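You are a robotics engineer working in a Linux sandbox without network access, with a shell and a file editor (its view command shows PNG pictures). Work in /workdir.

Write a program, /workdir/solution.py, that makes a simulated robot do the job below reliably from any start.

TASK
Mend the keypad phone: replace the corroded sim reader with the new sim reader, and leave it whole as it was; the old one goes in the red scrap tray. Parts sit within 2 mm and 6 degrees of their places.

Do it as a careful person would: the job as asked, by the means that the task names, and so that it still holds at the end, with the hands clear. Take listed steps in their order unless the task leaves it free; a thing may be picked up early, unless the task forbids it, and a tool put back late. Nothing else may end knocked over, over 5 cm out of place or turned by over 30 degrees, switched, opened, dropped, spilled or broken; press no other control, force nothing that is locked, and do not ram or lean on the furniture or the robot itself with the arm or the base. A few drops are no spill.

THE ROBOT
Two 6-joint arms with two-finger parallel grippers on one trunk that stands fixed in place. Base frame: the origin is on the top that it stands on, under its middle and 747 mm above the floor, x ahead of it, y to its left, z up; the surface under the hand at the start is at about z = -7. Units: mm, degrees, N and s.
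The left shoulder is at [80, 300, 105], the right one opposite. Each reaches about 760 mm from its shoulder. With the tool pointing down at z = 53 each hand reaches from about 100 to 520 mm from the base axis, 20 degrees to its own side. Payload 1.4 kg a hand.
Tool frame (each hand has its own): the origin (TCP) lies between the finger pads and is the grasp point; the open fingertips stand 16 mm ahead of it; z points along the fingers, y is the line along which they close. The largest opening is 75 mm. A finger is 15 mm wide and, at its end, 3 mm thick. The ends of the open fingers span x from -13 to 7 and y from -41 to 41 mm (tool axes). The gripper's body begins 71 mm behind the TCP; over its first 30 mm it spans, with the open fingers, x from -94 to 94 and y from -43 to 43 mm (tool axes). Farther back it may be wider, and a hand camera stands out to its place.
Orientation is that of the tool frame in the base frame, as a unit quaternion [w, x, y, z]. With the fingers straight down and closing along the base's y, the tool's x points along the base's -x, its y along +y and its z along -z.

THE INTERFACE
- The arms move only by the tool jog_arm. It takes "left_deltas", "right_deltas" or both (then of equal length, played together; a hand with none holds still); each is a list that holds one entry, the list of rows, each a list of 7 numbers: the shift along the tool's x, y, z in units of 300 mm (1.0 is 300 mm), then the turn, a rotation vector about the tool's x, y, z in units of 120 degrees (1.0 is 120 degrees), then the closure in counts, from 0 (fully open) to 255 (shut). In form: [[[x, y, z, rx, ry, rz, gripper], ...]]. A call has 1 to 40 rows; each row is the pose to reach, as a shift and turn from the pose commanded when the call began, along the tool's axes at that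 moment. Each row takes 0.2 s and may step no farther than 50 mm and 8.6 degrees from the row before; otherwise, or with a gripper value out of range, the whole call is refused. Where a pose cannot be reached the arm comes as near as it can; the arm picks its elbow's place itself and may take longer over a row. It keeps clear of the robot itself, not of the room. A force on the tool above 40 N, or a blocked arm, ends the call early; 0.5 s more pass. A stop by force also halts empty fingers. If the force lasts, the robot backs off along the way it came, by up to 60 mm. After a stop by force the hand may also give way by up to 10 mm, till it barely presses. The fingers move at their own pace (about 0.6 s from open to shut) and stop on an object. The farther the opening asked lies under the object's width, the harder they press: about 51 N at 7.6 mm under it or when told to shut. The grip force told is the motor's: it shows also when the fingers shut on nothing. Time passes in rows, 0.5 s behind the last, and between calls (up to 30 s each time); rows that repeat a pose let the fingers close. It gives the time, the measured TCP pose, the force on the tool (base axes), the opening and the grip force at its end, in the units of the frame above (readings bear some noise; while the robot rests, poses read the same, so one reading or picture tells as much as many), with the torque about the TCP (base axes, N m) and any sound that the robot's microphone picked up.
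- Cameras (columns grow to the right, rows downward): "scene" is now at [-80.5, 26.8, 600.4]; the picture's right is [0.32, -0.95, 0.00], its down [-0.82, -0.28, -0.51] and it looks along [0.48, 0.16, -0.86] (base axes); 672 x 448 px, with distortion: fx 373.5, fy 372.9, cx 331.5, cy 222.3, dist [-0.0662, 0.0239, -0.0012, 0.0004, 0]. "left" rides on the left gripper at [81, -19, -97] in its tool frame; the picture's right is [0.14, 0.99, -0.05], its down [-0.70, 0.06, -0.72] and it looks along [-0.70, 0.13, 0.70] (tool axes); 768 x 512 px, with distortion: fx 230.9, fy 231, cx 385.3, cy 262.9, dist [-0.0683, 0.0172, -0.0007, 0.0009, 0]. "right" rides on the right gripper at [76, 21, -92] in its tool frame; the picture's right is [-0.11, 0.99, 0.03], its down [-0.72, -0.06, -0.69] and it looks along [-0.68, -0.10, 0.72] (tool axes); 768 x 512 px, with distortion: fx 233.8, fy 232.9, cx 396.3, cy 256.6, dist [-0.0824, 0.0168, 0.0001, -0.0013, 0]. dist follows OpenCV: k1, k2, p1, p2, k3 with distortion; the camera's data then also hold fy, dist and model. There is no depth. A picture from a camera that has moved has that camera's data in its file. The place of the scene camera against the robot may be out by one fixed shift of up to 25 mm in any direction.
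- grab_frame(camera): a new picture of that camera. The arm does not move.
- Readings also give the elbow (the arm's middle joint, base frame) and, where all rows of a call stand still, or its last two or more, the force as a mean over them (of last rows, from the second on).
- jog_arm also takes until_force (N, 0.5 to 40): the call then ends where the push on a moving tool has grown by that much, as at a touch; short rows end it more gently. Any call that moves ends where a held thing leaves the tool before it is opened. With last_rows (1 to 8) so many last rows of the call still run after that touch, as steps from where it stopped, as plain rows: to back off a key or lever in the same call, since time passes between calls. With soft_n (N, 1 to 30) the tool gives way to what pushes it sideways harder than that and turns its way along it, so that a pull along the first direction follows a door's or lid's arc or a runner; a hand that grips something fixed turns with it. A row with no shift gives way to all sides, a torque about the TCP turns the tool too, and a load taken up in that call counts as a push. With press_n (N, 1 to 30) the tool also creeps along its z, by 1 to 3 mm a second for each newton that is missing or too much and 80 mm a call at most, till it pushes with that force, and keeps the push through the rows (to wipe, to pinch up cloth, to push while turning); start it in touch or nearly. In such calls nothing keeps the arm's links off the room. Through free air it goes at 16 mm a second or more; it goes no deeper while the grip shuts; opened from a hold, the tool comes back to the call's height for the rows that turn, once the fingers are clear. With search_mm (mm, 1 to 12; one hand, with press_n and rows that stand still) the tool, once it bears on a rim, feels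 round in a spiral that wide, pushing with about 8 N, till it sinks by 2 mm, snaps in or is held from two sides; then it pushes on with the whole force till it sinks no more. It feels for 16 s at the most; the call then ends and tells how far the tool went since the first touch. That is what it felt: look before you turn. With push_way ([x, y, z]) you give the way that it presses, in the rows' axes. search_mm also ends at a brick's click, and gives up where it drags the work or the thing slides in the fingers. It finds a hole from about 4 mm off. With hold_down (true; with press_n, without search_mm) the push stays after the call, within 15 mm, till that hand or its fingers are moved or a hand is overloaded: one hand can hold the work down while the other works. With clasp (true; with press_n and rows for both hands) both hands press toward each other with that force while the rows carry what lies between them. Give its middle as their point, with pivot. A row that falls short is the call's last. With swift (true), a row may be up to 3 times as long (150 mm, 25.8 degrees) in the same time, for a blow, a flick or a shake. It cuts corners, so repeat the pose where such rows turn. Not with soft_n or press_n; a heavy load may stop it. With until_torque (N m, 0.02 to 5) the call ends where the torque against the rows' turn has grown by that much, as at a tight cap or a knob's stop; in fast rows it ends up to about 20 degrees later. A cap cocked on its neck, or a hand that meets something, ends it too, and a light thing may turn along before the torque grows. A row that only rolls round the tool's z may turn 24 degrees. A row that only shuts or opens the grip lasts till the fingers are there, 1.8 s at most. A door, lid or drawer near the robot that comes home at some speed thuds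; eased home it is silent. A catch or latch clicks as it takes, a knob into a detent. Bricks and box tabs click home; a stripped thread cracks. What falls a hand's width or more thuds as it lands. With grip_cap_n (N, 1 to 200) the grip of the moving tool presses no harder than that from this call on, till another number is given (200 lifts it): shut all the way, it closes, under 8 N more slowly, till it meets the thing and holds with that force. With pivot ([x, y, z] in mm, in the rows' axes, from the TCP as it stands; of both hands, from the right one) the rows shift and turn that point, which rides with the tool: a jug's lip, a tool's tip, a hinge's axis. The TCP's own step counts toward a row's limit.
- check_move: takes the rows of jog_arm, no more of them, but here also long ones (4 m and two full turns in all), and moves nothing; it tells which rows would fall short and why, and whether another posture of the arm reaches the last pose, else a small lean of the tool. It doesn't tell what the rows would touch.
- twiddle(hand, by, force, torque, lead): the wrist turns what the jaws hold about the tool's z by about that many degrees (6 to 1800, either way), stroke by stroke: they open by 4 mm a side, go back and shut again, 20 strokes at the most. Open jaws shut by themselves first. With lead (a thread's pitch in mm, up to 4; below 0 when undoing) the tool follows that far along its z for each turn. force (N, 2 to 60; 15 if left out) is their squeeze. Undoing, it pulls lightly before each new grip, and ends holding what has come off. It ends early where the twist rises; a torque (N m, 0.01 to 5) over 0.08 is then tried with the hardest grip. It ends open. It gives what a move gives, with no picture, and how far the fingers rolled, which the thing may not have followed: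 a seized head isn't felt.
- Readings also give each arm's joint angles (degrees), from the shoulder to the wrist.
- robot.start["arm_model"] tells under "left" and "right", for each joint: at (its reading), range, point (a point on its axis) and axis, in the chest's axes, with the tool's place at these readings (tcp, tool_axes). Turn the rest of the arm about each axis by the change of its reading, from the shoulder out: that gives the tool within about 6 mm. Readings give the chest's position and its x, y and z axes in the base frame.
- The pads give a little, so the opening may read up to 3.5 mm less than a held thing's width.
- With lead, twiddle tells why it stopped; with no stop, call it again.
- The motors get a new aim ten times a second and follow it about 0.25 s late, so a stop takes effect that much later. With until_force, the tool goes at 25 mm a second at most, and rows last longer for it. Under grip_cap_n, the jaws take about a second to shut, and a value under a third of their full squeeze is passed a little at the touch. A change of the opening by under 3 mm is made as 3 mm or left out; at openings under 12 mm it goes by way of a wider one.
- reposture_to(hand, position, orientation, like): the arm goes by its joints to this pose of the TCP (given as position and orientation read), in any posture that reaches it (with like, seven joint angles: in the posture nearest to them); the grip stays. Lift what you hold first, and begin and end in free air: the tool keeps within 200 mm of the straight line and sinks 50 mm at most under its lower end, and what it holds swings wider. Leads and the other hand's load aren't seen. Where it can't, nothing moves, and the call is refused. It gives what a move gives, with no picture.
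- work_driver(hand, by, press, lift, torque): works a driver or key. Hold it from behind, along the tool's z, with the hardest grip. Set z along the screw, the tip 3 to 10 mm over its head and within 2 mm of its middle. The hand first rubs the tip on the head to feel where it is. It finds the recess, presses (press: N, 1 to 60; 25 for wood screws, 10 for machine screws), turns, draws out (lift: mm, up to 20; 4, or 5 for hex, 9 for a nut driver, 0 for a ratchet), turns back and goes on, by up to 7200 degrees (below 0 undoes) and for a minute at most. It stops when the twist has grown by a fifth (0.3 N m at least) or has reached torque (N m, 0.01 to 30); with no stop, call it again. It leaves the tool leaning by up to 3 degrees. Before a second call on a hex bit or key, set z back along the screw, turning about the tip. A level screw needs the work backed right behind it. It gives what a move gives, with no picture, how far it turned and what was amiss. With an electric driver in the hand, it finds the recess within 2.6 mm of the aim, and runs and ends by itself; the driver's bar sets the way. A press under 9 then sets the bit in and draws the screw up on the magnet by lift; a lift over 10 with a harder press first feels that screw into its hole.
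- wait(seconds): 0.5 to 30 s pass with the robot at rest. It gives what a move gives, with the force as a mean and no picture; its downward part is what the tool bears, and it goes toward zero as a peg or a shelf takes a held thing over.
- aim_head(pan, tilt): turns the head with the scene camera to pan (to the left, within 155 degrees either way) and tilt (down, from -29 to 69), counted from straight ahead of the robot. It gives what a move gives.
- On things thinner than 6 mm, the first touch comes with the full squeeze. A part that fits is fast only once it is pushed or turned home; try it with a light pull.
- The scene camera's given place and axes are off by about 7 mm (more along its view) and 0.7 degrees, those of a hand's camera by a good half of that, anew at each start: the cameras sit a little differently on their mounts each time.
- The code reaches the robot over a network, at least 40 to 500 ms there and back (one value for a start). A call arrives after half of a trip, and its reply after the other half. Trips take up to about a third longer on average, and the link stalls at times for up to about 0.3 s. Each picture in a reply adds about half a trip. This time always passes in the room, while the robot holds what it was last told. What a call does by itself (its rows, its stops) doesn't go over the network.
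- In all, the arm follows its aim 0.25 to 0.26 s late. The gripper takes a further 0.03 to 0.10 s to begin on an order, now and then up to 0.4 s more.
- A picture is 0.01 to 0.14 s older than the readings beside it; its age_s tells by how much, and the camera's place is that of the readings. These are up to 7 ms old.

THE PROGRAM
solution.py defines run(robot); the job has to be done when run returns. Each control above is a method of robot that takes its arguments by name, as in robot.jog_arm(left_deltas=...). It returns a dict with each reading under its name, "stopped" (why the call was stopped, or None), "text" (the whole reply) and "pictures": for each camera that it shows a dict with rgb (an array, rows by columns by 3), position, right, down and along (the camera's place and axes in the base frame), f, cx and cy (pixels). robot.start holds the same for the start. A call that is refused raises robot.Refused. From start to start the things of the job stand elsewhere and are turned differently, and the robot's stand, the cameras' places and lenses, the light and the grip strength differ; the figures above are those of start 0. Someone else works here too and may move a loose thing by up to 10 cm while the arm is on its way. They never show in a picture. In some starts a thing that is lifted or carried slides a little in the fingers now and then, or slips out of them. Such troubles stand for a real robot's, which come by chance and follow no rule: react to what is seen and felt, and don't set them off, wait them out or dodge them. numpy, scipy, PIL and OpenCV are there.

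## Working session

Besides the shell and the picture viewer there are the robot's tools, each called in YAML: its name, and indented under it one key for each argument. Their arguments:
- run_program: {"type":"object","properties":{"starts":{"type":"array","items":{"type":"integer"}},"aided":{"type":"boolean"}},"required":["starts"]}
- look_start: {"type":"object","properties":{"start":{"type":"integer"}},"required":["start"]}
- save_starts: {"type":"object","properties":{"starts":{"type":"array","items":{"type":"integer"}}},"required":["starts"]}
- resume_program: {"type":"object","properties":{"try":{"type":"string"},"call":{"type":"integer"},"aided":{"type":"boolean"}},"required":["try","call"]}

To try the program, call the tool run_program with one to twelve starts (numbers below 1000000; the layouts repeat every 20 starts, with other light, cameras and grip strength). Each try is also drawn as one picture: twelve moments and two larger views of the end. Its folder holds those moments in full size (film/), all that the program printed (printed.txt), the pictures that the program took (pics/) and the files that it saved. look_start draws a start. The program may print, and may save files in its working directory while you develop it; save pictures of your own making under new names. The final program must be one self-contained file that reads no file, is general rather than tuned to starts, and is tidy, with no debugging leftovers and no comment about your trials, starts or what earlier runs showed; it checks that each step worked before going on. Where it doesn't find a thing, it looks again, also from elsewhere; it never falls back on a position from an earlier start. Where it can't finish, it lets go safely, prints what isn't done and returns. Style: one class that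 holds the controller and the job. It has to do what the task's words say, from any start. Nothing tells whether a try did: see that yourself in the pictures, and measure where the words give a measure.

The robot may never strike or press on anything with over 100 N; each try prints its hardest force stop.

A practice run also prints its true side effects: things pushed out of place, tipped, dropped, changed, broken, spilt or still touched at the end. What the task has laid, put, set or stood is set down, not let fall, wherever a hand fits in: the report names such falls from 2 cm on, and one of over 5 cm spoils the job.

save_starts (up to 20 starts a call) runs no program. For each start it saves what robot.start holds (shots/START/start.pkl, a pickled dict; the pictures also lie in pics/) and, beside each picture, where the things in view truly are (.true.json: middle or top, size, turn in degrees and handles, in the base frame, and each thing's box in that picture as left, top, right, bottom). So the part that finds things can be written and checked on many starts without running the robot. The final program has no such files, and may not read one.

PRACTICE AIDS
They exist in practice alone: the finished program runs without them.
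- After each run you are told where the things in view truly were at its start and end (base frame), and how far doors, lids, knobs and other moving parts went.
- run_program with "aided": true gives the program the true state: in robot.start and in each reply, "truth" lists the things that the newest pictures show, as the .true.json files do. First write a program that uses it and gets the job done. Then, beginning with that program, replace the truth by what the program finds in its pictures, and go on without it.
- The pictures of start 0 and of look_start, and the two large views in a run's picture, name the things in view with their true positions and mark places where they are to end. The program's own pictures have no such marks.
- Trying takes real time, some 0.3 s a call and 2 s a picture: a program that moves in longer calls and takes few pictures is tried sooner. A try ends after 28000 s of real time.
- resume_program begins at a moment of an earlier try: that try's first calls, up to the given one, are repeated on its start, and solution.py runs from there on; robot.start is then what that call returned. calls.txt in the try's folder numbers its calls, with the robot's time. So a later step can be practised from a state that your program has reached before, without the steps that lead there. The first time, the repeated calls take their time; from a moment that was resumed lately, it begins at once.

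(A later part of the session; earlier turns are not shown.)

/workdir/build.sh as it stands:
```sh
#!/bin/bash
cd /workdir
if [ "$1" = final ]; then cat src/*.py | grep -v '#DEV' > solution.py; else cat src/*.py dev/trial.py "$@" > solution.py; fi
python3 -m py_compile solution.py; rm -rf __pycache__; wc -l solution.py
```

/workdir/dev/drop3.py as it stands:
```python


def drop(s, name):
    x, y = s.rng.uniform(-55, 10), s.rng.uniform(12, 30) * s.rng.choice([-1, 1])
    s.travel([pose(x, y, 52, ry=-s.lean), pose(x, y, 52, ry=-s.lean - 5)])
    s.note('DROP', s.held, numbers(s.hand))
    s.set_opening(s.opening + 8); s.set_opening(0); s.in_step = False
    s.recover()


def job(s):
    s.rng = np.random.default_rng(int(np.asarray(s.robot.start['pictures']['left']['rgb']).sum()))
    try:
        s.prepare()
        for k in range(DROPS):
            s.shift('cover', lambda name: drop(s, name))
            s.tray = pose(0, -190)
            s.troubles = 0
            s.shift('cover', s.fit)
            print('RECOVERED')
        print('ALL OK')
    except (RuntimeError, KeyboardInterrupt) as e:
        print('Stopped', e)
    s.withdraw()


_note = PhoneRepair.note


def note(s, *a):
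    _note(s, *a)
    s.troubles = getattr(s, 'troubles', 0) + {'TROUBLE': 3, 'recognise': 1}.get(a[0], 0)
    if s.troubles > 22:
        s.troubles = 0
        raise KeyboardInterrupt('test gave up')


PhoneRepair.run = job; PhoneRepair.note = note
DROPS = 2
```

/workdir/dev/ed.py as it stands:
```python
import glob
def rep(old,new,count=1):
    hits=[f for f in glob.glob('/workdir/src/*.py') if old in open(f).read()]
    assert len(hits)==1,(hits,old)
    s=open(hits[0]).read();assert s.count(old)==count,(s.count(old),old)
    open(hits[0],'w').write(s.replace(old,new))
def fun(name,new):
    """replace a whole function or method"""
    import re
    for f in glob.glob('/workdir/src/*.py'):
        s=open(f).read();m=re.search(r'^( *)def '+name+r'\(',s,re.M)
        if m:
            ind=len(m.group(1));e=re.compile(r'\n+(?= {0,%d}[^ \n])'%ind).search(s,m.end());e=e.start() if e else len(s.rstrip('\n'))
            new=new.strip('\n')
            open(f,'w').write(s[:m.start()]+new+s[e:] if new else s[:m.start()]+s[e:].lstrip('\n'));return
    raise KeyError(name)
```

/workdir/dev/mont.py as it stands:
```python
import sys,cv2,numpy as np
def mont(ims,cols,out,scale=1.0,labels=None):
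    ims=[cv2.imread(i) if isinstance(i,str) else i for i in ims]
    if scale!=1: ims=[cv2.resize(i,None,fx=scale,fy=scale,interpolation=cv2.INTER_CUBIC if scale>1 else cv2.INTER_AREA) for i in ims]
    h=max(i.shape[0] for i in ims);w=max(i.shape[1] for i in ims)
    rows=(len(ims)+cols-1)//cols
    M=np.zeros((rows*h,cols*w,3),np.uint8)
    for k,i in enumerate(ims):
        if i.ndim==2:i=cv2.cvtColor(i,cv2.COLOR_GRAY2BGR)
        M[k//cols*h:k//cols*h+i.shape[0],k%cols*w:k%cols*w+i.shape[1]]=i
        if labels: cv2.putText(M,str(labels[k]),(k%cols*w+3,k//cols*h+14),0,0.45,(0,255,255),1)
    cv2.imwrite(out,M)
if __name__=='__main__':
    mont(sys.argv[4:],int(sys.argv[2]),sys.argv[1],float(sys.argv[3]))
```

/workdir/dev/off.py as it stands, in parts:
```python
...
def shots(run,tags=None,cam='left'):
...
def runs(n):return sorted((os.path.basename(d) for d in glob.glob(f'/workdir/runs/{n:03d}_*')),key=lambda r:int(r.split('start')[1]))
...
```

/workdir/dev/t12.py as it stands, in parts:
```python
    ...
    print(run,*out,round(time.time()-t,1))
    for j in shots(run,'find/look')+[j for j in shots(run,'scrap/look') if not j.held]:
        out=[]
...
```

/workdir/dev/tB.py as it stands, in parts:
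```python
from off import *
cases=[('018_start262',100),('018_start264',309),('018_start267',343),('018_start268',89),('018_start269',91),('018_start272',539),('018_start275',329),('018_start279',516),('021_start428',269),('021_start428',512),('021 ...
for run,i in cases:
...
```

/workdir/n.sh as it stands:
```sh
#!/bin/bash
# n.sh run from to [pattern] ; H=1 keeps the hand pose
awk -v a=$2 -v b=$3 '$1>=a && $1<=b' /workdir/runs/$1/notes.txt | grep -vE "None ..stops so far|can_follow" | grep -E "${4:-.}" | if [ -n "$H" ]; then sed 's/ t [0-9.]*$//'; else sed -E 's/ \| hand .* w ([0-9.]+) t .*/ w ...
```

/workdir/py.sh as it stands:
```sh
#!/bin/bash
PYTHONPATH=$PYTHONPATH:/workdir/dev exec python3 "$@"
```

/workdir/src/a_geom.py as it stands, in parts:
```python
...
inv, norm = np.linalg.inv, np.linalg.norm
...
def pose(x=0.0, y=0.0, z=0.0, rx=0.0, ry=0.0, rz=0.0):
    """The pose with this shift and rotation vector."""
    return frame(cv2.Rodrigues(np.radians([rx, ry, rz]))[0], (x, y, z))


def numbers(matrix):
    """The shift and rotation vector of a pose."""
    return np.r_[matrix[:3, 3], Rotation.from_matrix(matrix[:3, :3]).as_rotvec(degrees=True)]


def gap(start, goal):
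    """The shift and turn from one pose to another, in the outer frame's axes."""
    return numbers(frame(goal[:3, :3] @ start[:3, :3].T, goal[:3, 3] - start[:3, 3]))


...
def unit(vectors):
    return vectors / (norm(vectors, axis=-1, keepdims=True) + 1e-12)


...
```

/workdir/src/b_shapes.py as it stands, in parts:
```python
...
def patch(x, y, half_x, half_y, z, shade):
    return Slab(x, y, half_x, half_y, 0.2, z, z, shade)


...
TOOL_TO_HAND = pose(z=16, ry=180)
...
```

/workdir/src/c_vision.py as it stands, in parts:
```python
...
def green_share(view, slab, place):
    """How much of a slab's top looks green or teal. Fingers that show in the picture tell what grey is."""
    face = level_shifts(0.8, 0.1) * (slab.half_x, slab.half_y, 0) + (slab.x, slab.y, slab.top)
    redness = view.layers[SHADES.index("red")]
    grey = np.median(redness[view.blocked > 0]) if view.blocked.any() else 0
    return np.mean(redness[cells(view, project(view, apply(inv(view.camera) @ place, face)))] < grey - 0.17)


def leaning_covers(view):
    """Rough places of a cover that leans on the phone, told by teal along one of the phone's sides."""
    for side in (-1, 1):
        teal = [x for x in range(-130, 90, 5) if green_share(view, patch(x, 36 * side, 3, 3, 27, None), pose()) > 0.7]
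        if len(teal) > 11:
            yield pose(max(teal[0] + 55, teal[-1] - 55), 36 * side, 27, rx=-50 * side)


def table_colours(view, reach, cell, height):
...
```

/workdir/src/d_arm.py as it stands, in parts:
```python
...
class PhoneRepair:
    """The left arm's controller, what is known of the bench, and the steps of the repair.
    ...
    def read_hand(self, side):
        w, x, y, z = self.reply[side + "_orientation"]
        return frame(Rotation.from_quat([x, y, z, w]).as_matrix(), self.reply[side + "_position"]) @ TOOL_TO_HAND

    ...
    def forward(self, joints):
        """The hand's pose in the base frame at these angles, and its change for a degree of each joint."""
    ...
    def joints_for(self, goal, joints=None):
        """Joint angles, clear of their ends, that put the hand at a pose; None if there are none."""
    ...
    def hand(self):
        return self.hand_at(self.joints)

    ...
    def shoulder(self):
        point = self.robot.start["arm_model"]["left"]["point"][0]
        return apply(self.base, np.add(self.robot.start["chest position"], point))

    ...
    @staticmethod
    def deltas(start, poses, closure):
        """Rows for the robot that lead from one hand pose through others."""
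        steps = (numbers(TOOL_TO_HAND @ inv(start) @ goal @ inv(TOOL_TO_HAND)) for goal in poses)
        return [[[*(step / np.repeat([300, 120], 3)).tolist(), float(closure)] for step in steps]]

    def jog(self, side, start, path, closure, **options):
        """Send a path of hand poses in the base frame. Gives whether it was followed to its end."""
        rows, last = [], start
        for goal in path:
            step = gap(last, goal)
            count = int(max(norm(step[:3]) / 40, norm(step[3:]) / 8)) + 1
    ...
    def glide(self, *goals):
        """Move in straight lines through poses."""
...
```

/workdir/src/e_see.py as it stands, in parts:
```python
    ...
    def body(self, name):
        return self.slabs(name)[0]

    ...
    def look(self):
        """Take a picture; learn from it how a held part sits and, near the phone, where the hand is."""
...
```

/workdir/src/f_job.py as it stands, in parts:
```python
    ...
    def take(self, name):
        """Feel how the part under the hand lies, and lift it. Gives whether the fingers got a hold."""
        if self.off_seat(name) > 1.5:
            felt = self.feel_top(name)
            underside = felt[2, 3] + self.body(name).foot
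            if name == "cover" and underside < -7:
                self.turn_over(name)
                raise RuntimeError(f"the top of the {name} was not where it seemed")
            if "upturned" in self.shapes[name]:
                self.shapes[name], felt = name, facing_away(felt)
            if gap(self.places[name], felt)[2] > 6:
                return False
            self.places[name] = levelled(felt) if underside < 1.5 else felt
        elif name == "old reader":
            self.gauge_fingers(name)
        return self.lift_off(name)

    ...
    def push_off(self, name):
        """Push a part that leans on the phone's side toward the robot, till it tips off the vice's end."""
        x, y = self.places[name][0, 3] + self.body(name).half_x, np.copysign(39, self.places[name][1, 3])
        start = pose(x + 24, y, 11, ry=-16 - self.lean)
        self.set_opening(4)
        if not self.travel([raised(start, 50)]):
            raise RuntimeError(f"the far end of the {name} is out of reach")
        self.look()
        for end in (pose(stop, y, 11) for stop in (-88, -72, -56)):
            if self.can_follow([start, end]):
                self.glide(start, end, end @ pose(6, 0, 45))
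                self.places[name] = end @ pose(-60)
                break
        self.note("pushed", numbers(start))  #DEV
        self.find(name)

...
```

run_program:
  starts: [262,263,264,267,268,269,274,260,265]
  aided: true

```text
start 262: the program ran to its end; ended at 557 s after 446 calls; force stops 0; side effects: none; picture: runs/025_start262/film.png
truly, at the start (base frame, mm): new sim reader middle [357.0, 164.0, 14.0], turned -109.0 degrees; teal back cover middle [333.0, 27.0, 31.0], turned -89.0 degrees; scrap top [347.0, -166.0, 2.0], turned -74.0 degrees; spares rest middle [371.0, 206.0, 5.0], turned -109.0 degrees; red scrap tray middle [347.0, -166.0, 10.0], turned -74.0 degrees; leaflet middle [599.0, 82.0, 123.0], turned -100.0 degrees
truly, at the end (base frame, mm): teal back cover middle [142.0, -20.0, 4.0], turned -89.0 degrees; scrap top [347.0, -166.0, 2.0], turned -74.0 degrees; red scrap tray middle [347.0, -166.0, 10.0], turned -74.0 degrees
RECOVERED
Trying the cover again: the top of the cover was not where it seemed.
Trying the cover again: the cover lay awkwardly and was first laid on the bare table.
Trying the cover again: the fingers got no hold of the cover.
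Trying the cover again: the fingers got no hold of the cover.
Trying the cover again: the fingers got no hold of the cover.
Trying the cover again: the fingers got no hold of the cover.
Stopped test gave up

start 263: the program ran to its end; ended at 572 s after 365 calls; force stops 0; side effects: none; picture: runs/025_start263/film.png
truly, at the start (base frame, mm): new sim reader middle [320.0, 186.0, 12.0], turned -81.0 degrees; teal back cover middle [242.0, 7.0, 26.0], turned -97.0 degrees; scrap top [230.0, -178.0, -2.0], turned -99.0 degrees; spares rest middle [313.0, 229.0, 2.0], turned -81.0 degrees; leaflet middle [505.0, -76.0, 134.0], turned -96.0 degrees; red scrap tray middle [230.0, -178.0, 7.0], turned -99.0 degrees
truly, at the end (base frame, mm): new sim reader middle [320.0, 186.0, 12.0], turned -81.0 degrees; teal back cover middle [242.0, 7.0, 26.0], turned -97.0 degrees; scrap top [230.0, -178.0, -2.0], turned -99.0 degrees; red scrap tray middle [230.0, -178.0, 7.0], turned -99.0 degrees; spares rest middle [313.0, 229.0, 2.0], turned -81.0 degrees; leaflet middle [505.0, -76.0, 134.0], turned -96.0 degrees
Trying the cover again: the top of the cover was not where it seemed.
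Trying the cover again: the cover lay awkwardly and was first laid on the bare table.
RECOVERED
RECOVERED
ALL OK

start 264: the program ran to its end; ended at 610 s after 353 calls; force stops 0; side effects: none; picture: runs/025_start264/film.png
truly, at the start (base frame, mm): new sim reader middle [307.0, 210.0, 17.0], turned -87.0 degrees; teal back cover middle [284.0, 14.0, 32.0], turned -120.0 degrees; scrap top [192.0, -140.0, 2.0], turned -120.0 degrees; spares rest middle [305.0, 256.0, 6.0], turned -87.0 degrees; red scrap tray middle [192.0, -140.0, 11.0], turned -120.0 degrees; leaflet middle [534.0, 4.0, 125.0], turned -119.0 degrees
truly, at the end (base frame, mm): new sim reader middle [307.0, 210.0, 17.0], turned -87.0 degrees; teal back cover middle [284.0, 14.0, 32.0], turned -120.0 degrees; scrap top [192.0, -140.0, 2.0], turned -120.0 degrees; red scrap tray middle [192.0, -140.0, 11.0], turned -120.0 degrees; leaflet middle [534.0, 4.0, 125.0], turned -119.0 degrees; spares rest middle [305.0, 256.0, 6.0], turned -87.0 degrees
Trying the cover again: the top of the cover was not where it seemed.
Trying the cover again: the cover lay awkwardly and was first laid on the bare table.
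RECOVERED
RECOVERED
ALL OK

start 267: the program ran to its end; ended at 391 s after 230 calls; force stops 0; side effects: none; picture: runs/025_start267/film.png
truly, at the start (base frame, mm): new sim reader middle [200.0, 187.0, 10.0], turned -114.0 degrees; teal back cover middle [321.0, 34.0, 26.0], turned -90.0 degrees; scrap top [333.0, -148.0, -4.0], turned -97.0 degrees; red scrap tray middle [333.0, -148.0, 4.0], turned -97.0 degrees; spares rest middle [218.0, 228.0, 0.0], turned -114.0 degrees; leaflet middle [562.0, -101.0, 117.0], turned -81.0 degrees
truly, at the end (base frame, mm): new sim reader middle [200.0, 187.0, 10.0], turned -114.0 degrees; teal back cover middle [321.0, 34.0, 26.0], turned -90.0 degrees; scrap top [333.0, -148.0, -4.0], turned -97.0 degrees; red scrap tray middle [333.0, -148.0, 4.0], turned -97.0 degrees; spares rest middle [218.0, 228.0, 0.0], turned -114.0 degrees; leaflet middle [562.0, -101.0, 117.0], turned -81.0 degrees
RECOVERED
RECOVERED
ALL OK

start 268: the program ran to its end; ended at 257 s after 112 calls; force stops 0; side effects: none; picture: runs/025_start268/film.png
truly, at the start (base frame, mm): new sim reader middle [236.0, 86.0, 17.0], turned -55.0 degrees; teal back cover middle [302.0, -21.0, 32.0], turned -81.0 degrees; scrap top [278.0, -128.0, 3.0], turned -179.0 degrees; red scrap tray middle [278.0, -128.0, 11.0], turned -179.0 degrees; leaflet middle [508.0, 50.0, 125.0], turned -92.0 degrees; spares rest middle [209.0, 126.0, 7.0], turned -55.0 degrees
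truly, at the end (base frame, mm): new sim reader middle [236.0, 86.0, 17.0], turned -55.0 degrees; white battery middle [288.0, -23.0, 34.0], turned -81.0 degrees; teal back cover middle [270.0, -75.0, 25.0], turned 83.0 degrees; scrap top [278.0, -129.0, 3.0], turned -179.0 degrees; spares rest middle [209.0, 126.0, 7.0], turned -55.0 degrees; leaflet middle [508.0, 50.0, 125.0], turned -92.0 degrees; red scrap tray middle [278.0, -129.0, 11.0], turned -179.0 degrees
Stopped test gave up

start 269: the program ran to its end; ended at 257 s after 307 calls; force stops 0; side effects: none; picture: runs/025_start269/film.png
truly, at the start (base frame, mm): new sim reader middle [169.0, 89.0, 14.0], turned -62.0 degrees; teal back cover middle [305.0, -40.0, 29.0], turned -77.0 degrees; scrap top [359.0, -227.0, 1.0], turned -72.0 degrees; red scrap tray middle [359.0, -227.0, 9.0], turned -72.0 degrees; leaflet middle [563.0, 68.0, 129.0], turned -79.0 degrees; spares rest middle [147.0, 130.0, 5.0], turned -62.0 degrees
truly, at the end (base frame, mm): new sim reader middle [169.0, 89.0, 14.0], turned -62.0 degrees; white battery middle [292.0, -43.0, 31.0], turned -77.0 degrees; teal back cover middle [123.0, -54.0, 3.0], turned -47.0 degrees; scrap top [359.0, -227.0, 1.0], turned -72.0 degrees; spares rest middle [147.0, 130.0, 5.0], turned -62.0 degrees; red scrap tray middle [359.0, -227.0, 9.0], turned -72.0 degrees
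Trying the cover again: the cover lay awkwardly and was first laid on the bare table.
Trying the cover again: the fingers got no hold of the cover.
Trying the cover again: the fingers got no hold of the cover.
Trying the cover again: the fingers got no hold of the cover.
Trying the cover again: the fingers got no hold of the cover.
Trying the cover again: the fingers got no hold of the cover.
Stopped test gave up

start 274: the program ran to its end; ended at 611 s after 355 calls; force stops 0; side effects: none; picture: runs/025_start274/film.png
truly, at the start (base frame, mm): new sim reader middle [253.0, 172.0, 9.0], turned -81.0 degrees; teal back cover middle [340.0, -12.0, 24.0], turned -99.0 degrees; scrap top [319.0, -193.0, -5.0], turned -92.0 degrees; red scrap tray middle [319.0, -193.0, 4.0], turned -92.0 degrees; spares rest middle [246.0, 216.0, -1.0], turned -81.0 degrees; leaflet middle [576.0, 11.0, 120.0], turned -113.0 degrees
truly, at the end (base frame, mm): new sim reader middle [253.0, 172.0, 9.0], turned -81.0 degrees; teal back cover middle [340.0, -12.0, 24.0], turned -99.0 degrees; scrap top [319.0, -193.0, -5.0], turned -92.0 degrees; red scrap tray middle [319.0, -193.0, 4.0], turned -92.0 degrees; leaflet middle [576.0, 11.0, 120.0], turned -113.0 degrees; spares rest middle [246.0, 216.0, -1.0], turned -81.0 degrees
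Trying the cover again: the top of the cover was not where it seemed.
Trying the cover again: the cover lay awkwardly and was first laid on the bare table.
RECOVERED
RECOVERED
ALL OK

start 260: the program ran to its end; ended at 543 s after 294 calls; force stops 0; side effects: none; picture: runs/025_start260/film.png
truly, at the start (base frame, mm): new sim reader middle [251.0, 226.0, 10.0], turned -65.0 degrees; teal back cover middle [303.0, 101.0, 26.0], turned -83.0 degrees; scrap top [335.0, -83.0, -3.0], turned -83.0 degrees; spares rest middle [231.0, 267.0, 0.0], turned -65.0 degrees; red scrap tray middle [335.0, -83.0, 5.0], turned -83.0 degrees; leaflet middle [589.0, 5.0, 136.0], turned -82.0 degrees
truly, at the end (base frame, mm): new sim reader middle [251.0, 226.0, 10.0], turned -65.0 degrees; teal back cover middle [303.0, 101.0, 26.0], turned -83.0 degrees; scrap top [335.0, -83.0, -3.0], turned -83.0 degrees; spares rest middle [231.0, 267.0, 0.0], turned -65.0 degrees; red scrap tray middle [335.0, -83.0, 5.0], turned -83.0 degrees; leaflet middle [589.0, 5.0, 136.0], turned -82.0 degrees; power bank lid middle [418.0, -797.0, 10.0], turned -83.0 degrees; lid rest middle [418.0, -797.0, 0.0], turned -83.0 degrees; purple cell middle [288.0, -837.0, 29.0], turned -82.0 degrees; purple cell middle [237.0, -843.0, 29.0], turned -94.0 degrees
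Trying the cover again: the cover lay awkwardly and was first laid on the bare table.
RECOVERED
RECOVERED
ALL OK

start 265: the program ran to its end; ended at 1326 s after 761 calls; force stops 0; side effects: none; picture: runs/025_start265/film.png
truly, at the start (base frame, mm): new sim reader middle [265.0, 133.0, 10.0], turned -45.0 degrees; teal back cover middle [319.0, -7.0, 25.0], turned -79.0 degrees; scrap top [364.0, -193.0, -3.0], turned -84.0 degrees; red scrap tray middle [364.0, -193.0, 6.0], turned -84.0 degrees; spares rest middle [235.0, 163.0, 1.0], turned -45.0 degrees; leaflet middle [512.0, 89.0, 116.0], turned -68.0 degrees
truly, at the end (base frame, mm): new sim reader middle [265.0, 133.0, 10.0], turned -45.0 degrees; teal back cover middle [321.0, -12.0, 35.0], turned 99.0 degrees; scrap top [364.0, -193.0, -3.0], turned -84.0 degrees; leaflet middle [512.0, 89.0, 116.0], turned -68.0 degrees; red scrap tray middle [364.0, -193.0, 6.0], turned -84.0 degrees; spares rest middle [235.0, 163.0, 1.0], turned -45.0 degrees
Trying the cover again: the cover slipped out of the fingers.
Trying the cover again: the fingers got no hold of the cover.
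Trying the cover again: the cover does not sit in its seat.
Trying the cover again: the cover does not sit in its seat.
Stopped test gave up
```

```bash
cd /workdir && for s in 262 269; do n=$(grep "awkwardly" runs/025_start$s/notes.txt | tail -1 | cut -d' ' -f1); echo == $s; H=1 ./n.sh 025_start$s $((n-4)) $((n+12)) | grep -v " phone " | cut -c1-190 | head -5; awk -v a=$n '$1>a' runs/025_start$s/notes.txt | grep can_follow | head -3 | cut -c1-330; done; echo == 265; ./n.sh 025_start265 40 560 "DROP|TROUBLE|turned|stood|recog|parked|top|hold|pushed|sunk|fitted|!" | cut -c1-130 | head -36
```

```text
== 262
302 parked [-189.58 -48.04 13.71 1.50 0.27 0.51] | hand [-190.73 -48.06 2.21 -0.57 2.73 -179.39] F [-0.9, 6.2, 4.2] w 48.60
305 see cover 0.91 1.46 0.99 [-189.84 -47.22 13.84 -0.13 -0.56 0.53] [-0.25 0.82 0.13 -0.13 -0.56 0.01] | hand [-191.10 -45.71 24.45 -0.74 4.10 -179.36] F [-1.5, 1.0, -1.5] w 62.60
305 TROUBLE cover the cover lay awkwardly and was first laid on the bare table | hand [-191.10 -45.71 24.45 -0.74 4.10 -179.36] F [-1.5, 1.0, -1.5] w 62.60
308 ! shift/pick/approach/hover/travel/route/can_follow None ['left hand would fall short: row 3, 4 (row 3: joint 6 at its end (1 is at the shoulder); short by 14.0 mm and 159.0 degrees; another posture of the arm reaches the last pose)']
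309 ! shift/pick/approach/hover/travel/route/can_follow None ['left hand would fall short: row 7, 8 (row 7: joint 6 at its end (1 is at the shoulder); short by 12.0 mm and 161.0 degrees; another posture of the arm reaches the last pose)']
310 ! shift/pick/approach/hover/travel/route/can_follow None ['left hand would fall short: row 3, 4 (row 3: joint 6 at its end (1 is at the shoulder); short by 14.0 mm and 159.0 degrees; another posture of the arm reaches the last pose)']
== 269
255 parked [-179.91 31.32 12.91 1.19 -0.79 30.47] | hand [-181.36 30.28 5.82 0.13 0.35 -149.89] F [-1.2, 6.1, 3.9] w 46.40
258 see cover 0.89 1.43 0.99 [-179.95 31.74 12.67 0.36 -0.64 30.43] [-0.05 0.42 -0.24 0.51 -0.52 -0.04] | hand [-181.27 32.27 23.73 0.30 0.77 -149.89] F [0.1, 0.1, -1.2] w 60.50
258 TROUBLE cover the cover lay awkwardly and was first laid on the bare table | hand [-181.27 32.27 23.73 0.30 0.77 -149.89] F [0.1, 0.1, -1.2] w 60.50
266 TROUBLE cover the fingers got no hold of the cover | hand [-181.22 32.23 24.00 0.32 0.77 -149.89] F [-0.2, 2.3, 0.5] w 63.20
263 ! shift/pick/approach/hover/travel/route/can_follow None ['left hand would fall short: row 3, 4 (row 3: joint 6 at its end (1 is at the shoulder); short by 14.0 mm and 117.0 degrees; another posture of the arm reaches the last pose)']
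264 ! shift/pick/approach/hover/travel/route/can_follow None ['left hand would fall short: row 6, 7 (row 6: joint 6 at its end (1 is at the shoulder); short by 12.0 mm and 120.0 degrees; another posture of the arm reaches the last pose)']
265 ! shift/pick/approach/hover/travel/route/can_follow None ['left hand would fall short: row 3, 4 (row 3: joint 6 at its end (1 is at the shoulder); short by 14.0 mm and 117.0 degrees; another posture of the arm reaches the last pose)']
== 265
43 DROP cover [-48.91 -20.86 52.88 -0.07 -0.18 0.01] w46.00
56 recognise cover [0.59] [-24.95 -22.96 9.91 -0.87 -4.62 174.47] w74.90
56 recognise upturned cover [1.20] [-35.45 -30.34 25.12 50.02 -4.74 -4.26] w74.90
62 pushed [41.29 -39.00 11.00 0.00 -16.00 0.00] w3.40
66 recognise cover [1.09] [-106.34 19.46 21.71 31.03 -18.09 -58.81] w74.90
76 top cover 3.03 [-0.26 1.99 3.23 -34.50 -2.38 0.95] w4.20
98 top cover -1.90 [-42.01 2.61 -1.90 1.10 0.23 -0.65] w4.20
130 hold [-0.00 -3.33 4.65 0.22 1.01 0.11] w46.70
131 ! shift/pick/take/lift_off/rise/lift/step_joints stopped in row 5 (left hand): the held thing left the tool; the commanded pos
132 TROUBLE cover the cover slipped out of the fingers w18.60
142 recognise cover [1.02] [-86.64 14.21 21.24 -19.81 -29.80 110.05] w74.90
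148 pushed [-9.91 39.00 11.00 0.00 -16.00 0.00] w4.20
152 recognise cover [0.90] [-99.38 5.57 16.45 -13.21 -39.07 122.29] w74.90
152 recognise upturned cover [1.00] [-102.22 4.74 27.01 3.49 -0.16 -54.42] w74.90
161 top cover 6.17 [0.86 -0.55 6.17 -0.84 -0.61 0.14] w4.20
170 recognise cover [1.03] [-99.47 5.83 15.82 19.46 -5.23 -53.30] w74.90
184 top cover -2.07 [-41.85 3.22 -2.07 1.03 0.72 -0.36] w4.60
218 TROUBLE cover the fingers got no hold of the cover w62.70
225 pushed [-22.39 39.00 11.00 0.00 -16.00 0.00] w8.70
229 recognise cover [1.12] [-107.65 36.60 16.05 -5.26 -4.68 14.80] w74.50
244 top cover -11.07 [-0.50 5.18 -11.07 2.17 -0.00 -0.17] w4.60
276 hold [0.58 0.08 6.62 0.16 -0.45 0.16] w46.40
325 sunk cover [-1.46 -2.26 12.54 -1.18 -4.28 -0.64] w46.00
367 sunk cover [-4.09 -2.68 8.23 -0.84 -1.19 -0.78] w46.00
420 sunk cover [1.54 -1.64 9.54 -0.95 -0.37 -0.46] w46.00
434 fitted cover False 11.15 [0.86 -2.24 10.79 -0.10 0.11 -0.12] w63.10
434 TROUBLE cover the cover does not sit in its seat w63.10
449 top cover -10.88 [-1.28 0.81 -10.88 1.65 1.35 -0.79] w3.40
460 hold [1.03 0.44 10.38 0.10 -0.09 0.11] w46.00
505 sunk cover [0.74 -1.12 10.33 -0.14 0.10 0.68] w46.00
542 sunk cover [0.28 -1.14 10.45 -0.28 0.10 0.62] w46.00
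```

```bash
cd /workdir && cat dev/tB.py | head -20; cat > dev/t1.py <<'E'
from off import *
for run,n in (('024_start233',4),('025_start268',4),('021_start428',3)):
  js=[j for j in shots(run,'find/look')]
  if run=='024_start233':js=[j for j in js if j.i>200]
  if run=='021_start428':js=[j for j in js if j.i>260]
  for j in js[:n]:
    v=j.look();out=[]
    for side in(-1,1):
      for y in (36,46,56,66):
        teal=[x for x in range(-130,90,5) if green_share(v,patch(x,y*side,3,3,27,None),pose())>.7]
        if teal:out.append((y*side,len(teal),teal[0],teal[-1]))
    print(run,j.i,v.camera[:3,3],out)
E
./py.sh dev/t1.py
```

```text
from off import *
cases=[('018_start262',100),('018_start264',309),('018_start267',343),('018_start268',89),('018_start269',91),('018_start272',539),('018_start275',329),('018_start279',516),('021_start428',269),('021_start428',512),('021_start428',532),('018_start263',98),('018_start265',96),('018_start270',227),('018_start274',87),('022_start264',66),('022_start264',70),('022_start264',74),('022_start263',63),('022_start263',67),('022_start233',70),('022_start268',172)]
for run,i in cases:
    j=shots(run,[i])[0];j.places.pop('cover',None);v=j.look();t=time.time()
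    l,p=j.recognise(v,'cover')
    print(run[9:],i,round(l,2),j.shapes['cover'],numbers(p).round(),numbers(j.hand)[:2].round(),round(time.time()-t,1))
024_start233 209 [-112.38   -0.1   172.47] [(36, 4, -70, -55), (46, 11, -65, -15), (56, 15, -50, 20), (66, 12, -10, 45)]
024_start233 213 [-134.71  -20.04  172.91] [(36, 6, -70, -45), (46, 12, -65, -10), (56, 17, -55, 25), (66, 8, 10, 45)]
024_start233 217 [-68.28 -21.3  171.04] [(36, 7, -65, -35), (46, 15, -65, 5), (56, 20, -65, 30), (66, 16, -35, 40)]
024_start233 221 [-219.71  -21.18  173.33] [(36, 7, -85, -55), (46, 11, -65, -15), (56, 12, -40, 15), (66, 11, -5, 45)]
025_start268 67 [-144.23  -38.38  177.46] [(-36, 1, -90, -90), (-46, 18, -95, -10), (-56, 18, -50, 35)]
025_start268 71 [-138.57  -18.42  176.82] [(-36, 8, -95, -60), (-46, 11, -90, -40), (-56, 11, -80, -30)]
025_start268 75 [-222.7   -18.79  177.64] [(-36, 7, -105, -75), (-46, 18, -90, -5), (-56, 15, -25, 45), (-66, 1, 50, 50)]
025_start268 79 [-70.51 -15.76 176.32] [(-36, 6, -75, -50), (-46, 27, -120, 10), (-56, 28, -130, 20), (-66, 6, -5, 20)]
021_start428 269 [-103.15  -14.39  176.81] [(-36, 24, -75, 40), (-46, 14, -65, 0)]
021_start428 273 [-142.56  -14.    175.62] [(-36, 26, -80, 45), (-46, 13, -70, 25)]
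021_start428 492 [-311.15  -44.34  174.89] [(-36, 34, -115, 50), (-46, 22, -90, 15)]
```

```bash
cd /workdir && cat > dev/p27.py <<'E'
from ed import *
fun("leaning_covers",'''
def leaning_covers(view):
    """Rough places of a cover that leans on the phone or stands by it, told by teal along one of its sides."""
    for y in (-36, 36, -52, 52):
        teal = [x for x in range(-130, 90, 5) if green_share(view, patch(x, y, 3, 3, 27, None), pose()) > 0.7]
        if len(teal) > 11:
            yield pose(max(teal[0] + 55, teal[-1] - 55), y, 27, rx=-50 * np.sign(y))
''')
rep('''        x, y = self.places[name][0, 3] + self.body(name).half_x, np.copysign(39, self.places[name][1, 3])
        start = pose(x + 24, y, 11, ry=-16 - self.lean)
''','''        x, y = self.places[name][:2, 3]
        y = np.copysign(max(abs(y) - 7, 39), y)
        start = pose(x + self.body(name).half_x + 24, y, 11, ry=-16 - self.lean)
''')
fun("deltas",'''
    def deltas(start, poses, closure):
        """Rows for the robot that lead from one hand pose through others, also past half a turn."""
        rows, turn = [], np.zeros(3)
        for goal in poses:
            step = numbers(TOOL_TO_HAND @ inv(start) @ goal @ inv(TOOL_TO_HAND))
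            turn = min(step[3:], step[3:] - 360 * unit(step[3:]), key=lambda option: norm(option - turn))
            rows.append(np.r_[step[:3] / 300, turn / 120, closure].tolist())
        return [rows]
''')
rep('''            underside = felt[2, 3] + self.body(name).foot
            if name == "cover" and underside < -7:
''','''            excess, underside = gap(self.places[name], felt)[2], felt[2, 3] + self.body(name).foot
            if name == "cover" and (underside < -7 or excess < -8):
''')
rep('''            if gap(self.places[name], felt)[2] > 6:
''','''            if excess > 6:
''')
E
./py.sh dev/p27.py; grep -h " top cover" runs/02[2-5]*/notes.txt | awk '{print int($4+(($4<0)?-0.5:0.5))}' | sort -n | uniq -c | tr '\n' ';'; ./build.sh dev/drop3.py
```

```text
      3 -12;     12 -11;      9 -10;      2 -9;      2 -8;      3 -2;     28 -1;     33 0;      9 1;      8 2;      3 3;      1 4;      1 6;1618 solution.py
```

run_program:
  starts: [262,268,269,265,233,270,272,275]
  aided: true

```text
start 262: the program ran to its end; ended at 724 s after 447 calls; force stops 0; side effects: none; picture: runs/026_start262/film.png
truly, at the start (base frame, mm): new sim reader middle [357.0, 164.0, 14.0], turned -109.0 degrees; teal back cover middle [333.0, 27.0, 31.0], turned -89.0 degrees; scrap top [347.0, -166.0, 2.0], turned -74.0 degrees; spares rest middle [371.0, 206.0, 5.0], turned -109.0 degrees; red scrap tray middle [347.0, -166.0, 10.0], turned -74.0 degrees; leaflet middle [599.0, 82.0, 123.0], turned -100.0 degrees
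truly, at the end (base frame, mm): new sim reader middle [357.0, 164.0, 14.0], turned -109.0 degrees; teal back cover middle [333.0, 27.0, 31.0], turned -89.0 degrees; scrap top [347.0, -166.0, 2.0], turned -74.0 degrees; spares rest middle [371.0, 206.0, 5.0], turned -109.0 degrees; red scrap tray middle [347.0, -166.0, 10.0], turned -74.0 degrees; leaflet middle [599.0, 82.0, 123.0], turned -100.0 degrees
Trying the cover again: the cover does not sit in its seat.
RECOVERED
Trying the cover again: the top of the cover was not where it seemed.
Trying the cover again: the cover lay awkwardly and was first laid on the bare table.
RECOVERED
ALL OK

start 268: the program ran to its end; ended at 1118 s after 693 calls; force stops 0; side effects: none; picture: runs/026_start268/film.png
truly, at the start (base frame, mm): new sim reader middle [236.0, 86.0, 17.0], turned -55.0 degrees; teal back cover middle [302.0, -21.0, 32.0], turned -81.0 degrees; scrap top [278.0, -128.0, 3.0], turned -179.0 degrees; red scrap tray middle [278.0, -128.0, 11.0], turned -179.0 degrees; leaflet middle [508.0, 50.0, 125.0], turned -92.0 degrees; spares rest middle [209.0, 126.0, 7.0], turned -55.0 degrees
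truly, at the end (base frame, mm): new sim reader middle [230.0, 85.0, 17.0], turned -33.0 degrees; white battery middle [288.0, -23.0, 34.0], turned -81.0 degrees; teal back cover middle [224.0, 219.0, 5.0], turned 99.0 degrees; scrap top [278.0, -129.0, 3.0], turned -179.0 degrees; spares rest middle [189.0, 111.0, 7.0], turned -32.0 degrees; leaflet middle [532.0, 52.0, 125.0], turned -97.0 degrees; red scrap tray middle [278.0, -129.0, 11.0], turned -179.0 degrees
Trying the cover again: the cover lay awkwardly and was first laid on the bare table.
RECOVERED
Trying the cover again: the top of the cover was not where it seemed.
Trying the cover again: the top of the cover was not where it seemed.
Trying the cover again: the top of the cover was not where it seemed.
Trying the cover again: the top of the cover was not where it seemed.
Stopped test gave up

start 269: the program ran to its end; ended at 365 s after 239 calls; force stops 0; side effects: none; picture: runs/026_start269/film.png
truly, at the start (base frame, mm): new sim reader middle [169.0, 89.0, 14.0], turned -62.0 degrees; teal back cover middle [305.0, -40.0, 29.0], turned -77.0 degrees; scrap top [359.0, -227.0, 1.0], turned -72.0 degrees; red scrap tray middle [359.0, -227.0, 9.0], turned -72.0 degrees; leaflet middle [563.0, 68.0, 129.0], turned -79.0 degrees; spares rest middle [147.0, 130.0, 5.0], turned -62.0 degrees
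truly, at the end (base frame, mm): new sim reader middle [169.0, 89.0, 14.0], turned -62.0 degrees; teal back cover middle [305.0, -40.0, 29.0], turned -77.0 degrees; scrap top [359.0, -227.0, 1.0], turned -72.0 degrees; red scrap tray middle [359.0, -227.0, 9.0], turned -72.0 degrees; spares rest middle [147.0, 130.0, 5.0], turned -62.0 degrees; leaflet middle [563.0, 68.0, 129.0], turned -79.0 degrees
RECOVERED
RECOVERED
ALL OK

start 265: the program ran to its end; ended at 422 s after 236 calls; force stops 0; side effects: kp cover is still touched; picture: runs/026_start265/film.png
truly, at the start (base frame, mm): new sim reader middle [265.0, 133.0, 10.0], turned -45.0 degrees; teal back cover middle [319.0, -7.0, 25.0], turned -79.0 degrees; scrap top [364.0, -193.0, -3.0], turned -84.0 degrees; red scrap tray middle [364.0, -193.0, 6.0], turned -84.0 degrees; spares rest middle [235.0, 163.0, 1.0], turned -45.0 degrees; leaflet middle [512.0, 89.0, 116.0], turned -68.0 degrees
truly, at the end (base frame, mm): new sim reader middle [265.0, 133.0, 10.0], turned -45.0 degrees; white battery middle [306.0, -10.0, 26.0], turned -79.0 degrees; teal back cover middle [142.0, 34.0, 25.0], turned -78.0 degrees; scrap top [364.0, -193.0, -3.0], turned -84.0 degrees; spares rest middle [235.0, 163.0, 1.0], turned -45.0 degrees; red scrap tray middle [364.0, -193.0, 6.0], turned -84.0 degrees; leaflet middle [512.0, 89.0, 116.0], turned -68.0 degrees
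Trying the cover again: the arm fell short of a pose.
Trying the cover again: the arm fell short of a pose.
Trying the cover again: the arm fell short of a pose.
Trying the cover again: the arm fell short of a pose.
Trying the cover again: the arm fell short of a pose.
Trying the cover again: the arm fell short of a pose.
Stopped test gave up

start 233: the program ran to its end; ended at 250 s after 188 calls; force stops 0; side effects: none; picture: runs/026_start233/film.png
truly, at the start (base frame, mm): new sim reader middle [241.0, 395.0, 14.0], turned -48.0 degrees; teal back cover middle [175.0, 186.0, 31.0], turned -76.0 degrees; scrap top [226.0, 3.0, 0.0], turned -77.0 degrees; spares rest middle [211.0, 428.0, 4.0], turned -48.0 degrees; leaflet middle [439.0, 115.0, 122.0], turned -68.0 degrees; red scrap tray middle [226.0, 3.0, 8.0], turned -77.0 degrees; power bank lid middle [393.0, -692.0, 13.0], turned -76.0 degrees; lid rest middle [393.0, -692.0, 3.0], turned -76.0 degrees
truly, at the end (base frame, mm): white battery middle [162.0, 183.0, 32.0], turned -76.0 degrees; teal back cover middle [-17.0, 129.0, 2.0], turned -76.0 degrees; scrap top [226.0, 3.0, 0.0], turned -77.0 degrees; red scrap tray middle [226.0, 3.0, 8.0], turned -77.0 degrees; power bank lid middle [393.0, -692.0, 13.0], turned -76.0 degrees; lid rest middle [393.0, -692.0, 3.0], turned -76.0 degrees; purple cell middle [268.0, -745.0, 33.0], turned -68.0 degrees; spares rest middle [211.0, 428.0, 4.0], turned -48.0 degrees; purple cell middle [218.0, -758.0, 33.0], turned -80.0 degrees; purple cell middle [279.0, -791.0, 33.0], turned -57.0 degrees; purple cell middle [229.0, -803.0, 33.0], turned -72.0 degrees; leaflet middle [439.0, 115.0, 122.0], turned -68.0 degrees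; cell stand middle [260.0, -821.0, 5.0], turned -76.0 degrees; purple cell middle [290.0, -837.0, 33.0], turned -60.0 degrees; purple cell middle [240.0, -850.0, 33.0], turned -75.0 degrees
Trying the cover again: the arm fell short of a pose.
Trying the cover again: the arm fell short of a pose.
Trying the cover again: the phone is out of reach with this grip.
Trying the cover again: the arm fell short of a pose.
Trying the cover again: the arm fell short of a pose.
Trying the cover again: the arm fell short of a pose.
Stopped test gave up

start 270: the program ran to its end; ended at 358 s after 235 calls; force stops 0; side effects: none; picture: runs/026_start270/film.png
truly, at the start (base frame, mm): new sim reader middle [180.0, 87.0, 13.0], turned -111.0 degrees; teal back cover middle [314.0, -25.0, 29.0], turned -78.0 degrees; scrap top [355.0, -200.0, -1.0], turned -77.0 degrees; red scrap tray middle [355.0, -200.0, 8.0], turned -77.0 degrees; leaflet middle [521.0, -43.0, 129.0], turned -83.0 degrees; spares rest middle [197.0, 132.0, 3.0], turned -111.0 degrees
truly, at the end (base frame, mm): new sim reader middle [180.0, 87.0, 13.0], turned -111.0 degrees; teal back cover middle [314.0, -25.0, 29.0], turned -78.0 degrees; scrap top [355.0, -200.0, -1.0], turned -77.0 degrees; leaflet middle [521.0, -43.0, 129.0], turned -83.0 degrees; red scrap tray middle [355.0, -200.0, 8.0], turned -77.0 degrees; spares rest middle [197.0, 132.0, 3.0], turned -111.0 degrees
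RECOVERED
RECOVERED
ALL OK

start 272: the program ran to its end; ended at 417 s after 251 calls; force stops 0; side effects: none; picture: runs/026_start272/film.png
truly, at the start (base frame, mm): new sim reader middle [263.0, 142.0, 9.0], turned -92.0 degrees; teal back cover middle [307.0, -3.0, 25.0], turned -76.0 degrees; scrap top [365.0, -181.0, -6.0], turned -63.0 degrees; red scrap tray middle [365.0, -181.0, 2.0], turned -63.0 degrees; spares rest middle [265.0, 184.0, -1.0], turned -92.0 degrees; leaflet middle [575.0, 50.0, 114.0], turned -80.0 degrees
truly, at the end (base frame, mm): new sim reader middle [263.0, 142.0, 9.0], turned -92.0 degrees; teal back cover middle [307.0, -3.0, 25.0], turned -76.0 degrees; scrap top [365.0, -181.0, -6.0], turned -63.0 degrees; red scrap tray middle [365.0, -181.0, 2.0], turned -63.0 degrees; spares rest middle [265.0, 184.0, -1.0], turned -92.0 degrees; leaflet middle [575.0, 50.0, 114.0], turned -80.0 degrees
RECOVERED
RECOVERED
ALL OK

start 275: the program ran to its end; ended at 570 s after 362 calls; force stops 0; side effects: none; picture: runs/026_start275/film.png
truly, at the start (base frame, mm): new sim reader middle [151.0, 96.0, 13.0], turned -96.0 degrees; teal back cover middle [300.0, -31.0, 30.0], turned -76.0 degrees; scrap top [350.0, -245.0, 0.0], turned -87.0 degrees; red scrap tray middle [350.0, -245.0, 8.0], turned -87.0 degrees; spares rest middle [157.0, 141.0, 3.0], turned -96.0 degrees; leaflet middle [596.0, -44.0, 132.0], turned -82.0 degrees
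truly, at the end (base frame, mm): new sim reader middle [151.0, 96.0, 13.0], turned -96.0 degrees; teal back cover middle [300.0, -31.0, 30.0], turned -75.0 degrees; scrap top [350.0, -245.0, 0.0], turned -87.0 degrees; red scrap tray middle [350.0, -245.0, 8.0], turned -87.0 degrees; spares rest middle [157.0, 141.0, 3.0], turned -96.0 degrees; leaflet middle [596.0, -44.0, 132.0], turned -82.0 degrees
Trying the cover again: the top of the cover was not where it seemed.
RECOVERED
RECOVERED
ALL OK
```

```bash
cd /workdir && for s in 265 233; do n=$(grep "TROUBLE" runs/026_start$s/notes.txt | head -1 | cut -d' ' -f1); echo == $s; H=1 ./n.sh 026_start$s $((n-28)) $((n+22)) "DROP|TROUBLE|turned|stood|parked|top|hold|pushed|!" | sed -E 's/left hand out of reach, approached as far as the arm can//; s/ F \[.*//' | cut -c1-190 | tail -11; done; echo == 268;  n=$(grep "DROP" runs/026_start268/notes.txt | tail -1 | cut -d' ' -f1); ./n.sh 026_start268 $n 520 "DROP|TROUBLE|turned|stood|parked|top|hold|pushed|!" | cut -c1-130 | uniq -f3 | head -24
```

```text
== 265
139 top cover -0.88 [-41.40 0.28 -0.68 -19.91 1.39 0.00] | hand [-147.78 41.17 15.11 -0.53 -1.62 -39.32]
145 hold [0.07 0.20 9.85 -0.37 -0.34 0.15] | hand [-146.25 39.16 7.32 -0.22 -1.72 -39.71]
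152 ! shift/park/travel/glide None [": row 17 (row 17: the arm would meet the robot's body; short by 10.0 mm and 0.0 degrees)"]
152 TROUBLE cover the arm fell short of a pose | hand [-199.67 80.86 21.21 0.46 -1.52 -0.11]
164 ! shift/park/travel/glide None [": row 17 (row 17: the arm would meet the robot's body; short by 7.0 mm and 0.0 degrees)"]
164 TROUBLE cover the arm fell short of a pose | hand [-200.36 80.05 21.06 0.26 -1.57 0.13]
== 233
113 ! shift/pick/take/lift_off/grasp/straddle/servo/settle/step_joints None [": row 1 (row 1: the arm would meet the robot's body; short by 11.0 mm and 2.0 degrees)"]
114 ! shift/pick/take/lift_off/grasp/straddle/servo/settle/step_joints None [": row 1 (row 1: the arm would meet the robot's body; short by 12.0 mm and 2.0 degrees)"]
115 ! shift/pick/take/lift_off/grasp/straddle/servo/settle/step_joints None [": row 1 (row 1: the arm would meet the robot's body; short by 12.0 mm and 2.0 degrees)"]
116 ! shift/pick/take/lift_off/grasp/straddle/servo/settle/step_joints None [": row 1 (row 1: the arm would meet the robot's body; short by 11.0 mm and 2.0 degrees)"]
135 hold [1.21 -3.50 6.83 -2.21 -1.25 -0.35] | hand [-151.70 -10.37 11.62 2.43 0.79 -22.75]
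139 ! shift/fit/lower_into_seat/travel/glide None [": row 2 (row 2: the arm would meet the robot's body; short by 14.0 mm and 0.0 degrees)"]
139 TROUBLE cover the arm fell short of a pose | hand [-144.89 -5.92 52.78 3.46 1.01 -22.10]
142 ! shift/fit/lower_into_seat/travel/glide None [": row 1 (row 1: the arm would meet the robot's body; short by 14.0 mm and 1.0 degrees)"]
142 TROUBLE cover the arm fell short of a pose | hand [-143.74 0.00 55.70 4.03 1.10 -22.08]
147 ! shift/fit/lower_into_seat/travel/feel_slack None [": row 5 (row 5: the arm would meet the robot's body; short by 5.0 mm and 1.0 degrees)"]
152 ! shift/fit/lower_into_seat/park/travel/feel_slack None [": row 2 (row 2: the arm would meet the robot's body; short by 6.0 mm and 1.0 degrees)"]
== 268
175 DROP cover [-11.25 17.08 52.26 -0.10 -0.02 -0.01] w48.20
203 top cover -11.11 [-2.37 3.46 -11.11 2.09 1.46 -0.15] w3.00
239 hold [-0.75 1.49 9.54 0.41 0.28 -0.13] w48.00
253 parked [57.98 239.23 10.49 1.03 1.66 0.09] w48.00
259 ! shift/pick/take/turn_over/approach/hover/travel/glide None ['the left forearm leant on something, up to 9 N']
261 ! shift/pick/take/turn_over/grasp/straddle/set_opening None ['the left forearm leant on something, up to 6 N']
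262 ! shift/pick/take/turn_over/grasp/straddle/servo/settle/step_joints stopped in row 4 (left hand): the arm was blocked; the com
263 ! shift/pick/take/turn_over/grasp/straddle/servo/settle/step_joints None ['the left forearm leant on something, up to 10 N']
264 ! shift/pick/take/turn_over/grasp/straddle/servo/settle/step_joints None ['the left forearm leant on something, up to 11 N']
265 ! shift/pick/take/turn_over/grasp/straddle/servo/settle/step_joints None ['the left forearm leant on something, up to 10 N']
267 ! shift/pick/take/turn_over/grasp/straddle/servo/settle/step_joints None ['the left forearm leant on something, up to 8 N']
291 hold [-0.40 -0.71 9.66 -0.04 -0.68 -0.21] w48.30
299 stood  w48.20
314 recognise upturned cover [1.23] [-7.64 241.81 9.44 -1.81 -2.12 -0.26] w74.60
314 TROUBLE cover the top of the cover was not where it seemed w74.60
337 top cover -8.40 [-5.86 3.17 -8.40 1.14 3.30 0.12] w3.40
373 hold [0.01 -0.16 8.96 -0.44 -0.86 -0.16] w48.20
387 parked [36.01 241.15 8.90 1.07 1.53 -0.23] w48.20
402 hold [-2.67 0.30 10.31 0.09 0.58 -0.11] w48.30
409 stood  w48.30
418 recognise upturned cover [1.17] [-8.87 243.14 9.42 0.46 -1.20 -0.70] w74.70
418 TROUBLE cover the top of the cover was not where it seemed w74.70
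436 top cover -7.94 [-4.53 1.73 -7.94 0.43 1.36 -0.09] w5.40
472 hold [-0.97 0.01 9.04 -0.33 -0.80 -0.03] w48.20
```

```bash
cd /workdir && cat > dev/t1.py <<'E'
from off import *
import matplotlib
E
cat > dev/t1.py <<'E'
from off import *
seen={}
for r in runs(23)+runs(21)+runs(19):
    k=int(r.split('start')[1])%20
    if k in seen or not os.path.exists(f'/workdir/runs/{r}/log.pkl'):continue
    js=shots(r,'park/confirm/see');seen[k]=[(inv(j.base)@j.hand)[:2,3].round().astype(int).tolist() for j in js[:2]]
print(sorted(seen.items()))
E
./py.sh dev/t1.py
cat > dev/keep.py <<'E'


def job(s):
    s.jog("right", s.read_hand("right"), [pose(260, -420, 110)], 0)
    s.glide(pose(s.shoulder[0] + 215, s.hand[1, 3], 100))
    s.glide(pose(260,60,60))
    for z in (0,50):
      for y in range(200,-161,-40):
        row=''
        for x in range(-40,221,20):
            q=s.joints_for(pose(x,y,z))
            if q is None: row+='-';continue
            t=s.robot.r.check_move(left_deltas=s.deltas(s.forward(s.aim)[0],[pose(260,y,z),pose(x,y,z)],0))['text']
            row+='.' if 'every row' in t else 'B' if 'body' in t else '?'
        print(z,'%4d'%y,row)


PhoneRepair.run = job
E
./build.sh dev/keep.py
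```

```text
[(0, [[184, -4], [103, 90]]), (1, [[164, 5], [70, 96]]), (2, [[205, 119], [168, -28]]), (3, [[185, 133], [119, -59]]), (4, [[98, 82], [146, -17]]), (5, [[152, 37], [124, -57]]), (6, [[89, 116], [118, -54]]), (7, [[149, -24], [319, 152]]), (8, [[96, -89], [124, 5]]), (9, [[333, 91], [141, -28]]), (10, [[95, -89], [293, 107]]), (12, [[130, 49], [97, -60]]), (13, [[98, -89], [108, 70]]), (14, [[180, 63], [345, 98]]), (15, [[300, 95], [125, -10]]), (16, [[181, 91], [303, 324]]), (17, [[-58, 138], [132, 16]]), (18, [[319, 169], [130, -31]]), (19, [[142, -53], [98, 95]])]
1597 solution.py
```

run_program:
  starts: [265]
  aided: true

```text
start 265: the program ran to its end; ended at 62 s after 276 calls; force stops 0; side effects: none; picture: runs/027_start265/film.png
truly, at the start (base frame, mm): new sim reader middle [265.0, 133.0, 10.0], turned -45.0 degrees; teal back cover middle [319.0, -7.0, 25.0], turned -79.0 degrees; scrap top [364.0, -193.0, -3.0], turned -84.0 degrees; red scrap tray middle [364.0, -193.0, 6.0], turned -84.0 degrees; spares rest middle [235.0, 163.0, 1.0], turned -45.0 degrees; leaflet middle [512.0, 89.0, 116.0], turned -68.0 degrees
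truly, at the end (base frame, mm): new sim reader middle [265.0, 133.0, 10.0], turned -45.0 degrees; teal back cover middle [319.0, -7.0, 25.0], turned -79.0 degrees; scrap top [364.0, -193.0, -3.0], turned -84.0 degrees; spares rest middle [235.0, 163.0, 1.0], turned -45.0 degrees; leaflet middle [512.0, 89.0, 116.0], turned -68.0 degrees; red scrap tray middle [364.0, -193.0, 6.0], turned -84.0 degrees
0  200 -BBBBBBB......
0  160 BBBBBBBB......
0  120 ..............
0   80 BBBBB.........
0   40 BBBBBBBB......
0    0 BBBBBBBB......
0  -40 BBBBB.........
0  -80 BBBBB.........
0 -120 ..............
0 -160 ??????????????
50  200 -BBBBBBBB.....
50  160 BBBBBBB.......
50  120 ..............
50   80 BBBB..........
50   40 BBBBBBB.......
50    0 BBBBBBB.......
50  -40 BBBBB.........
50  -80 BBBB..........
50 -120 ..............
50 -160 ?????????-----
```

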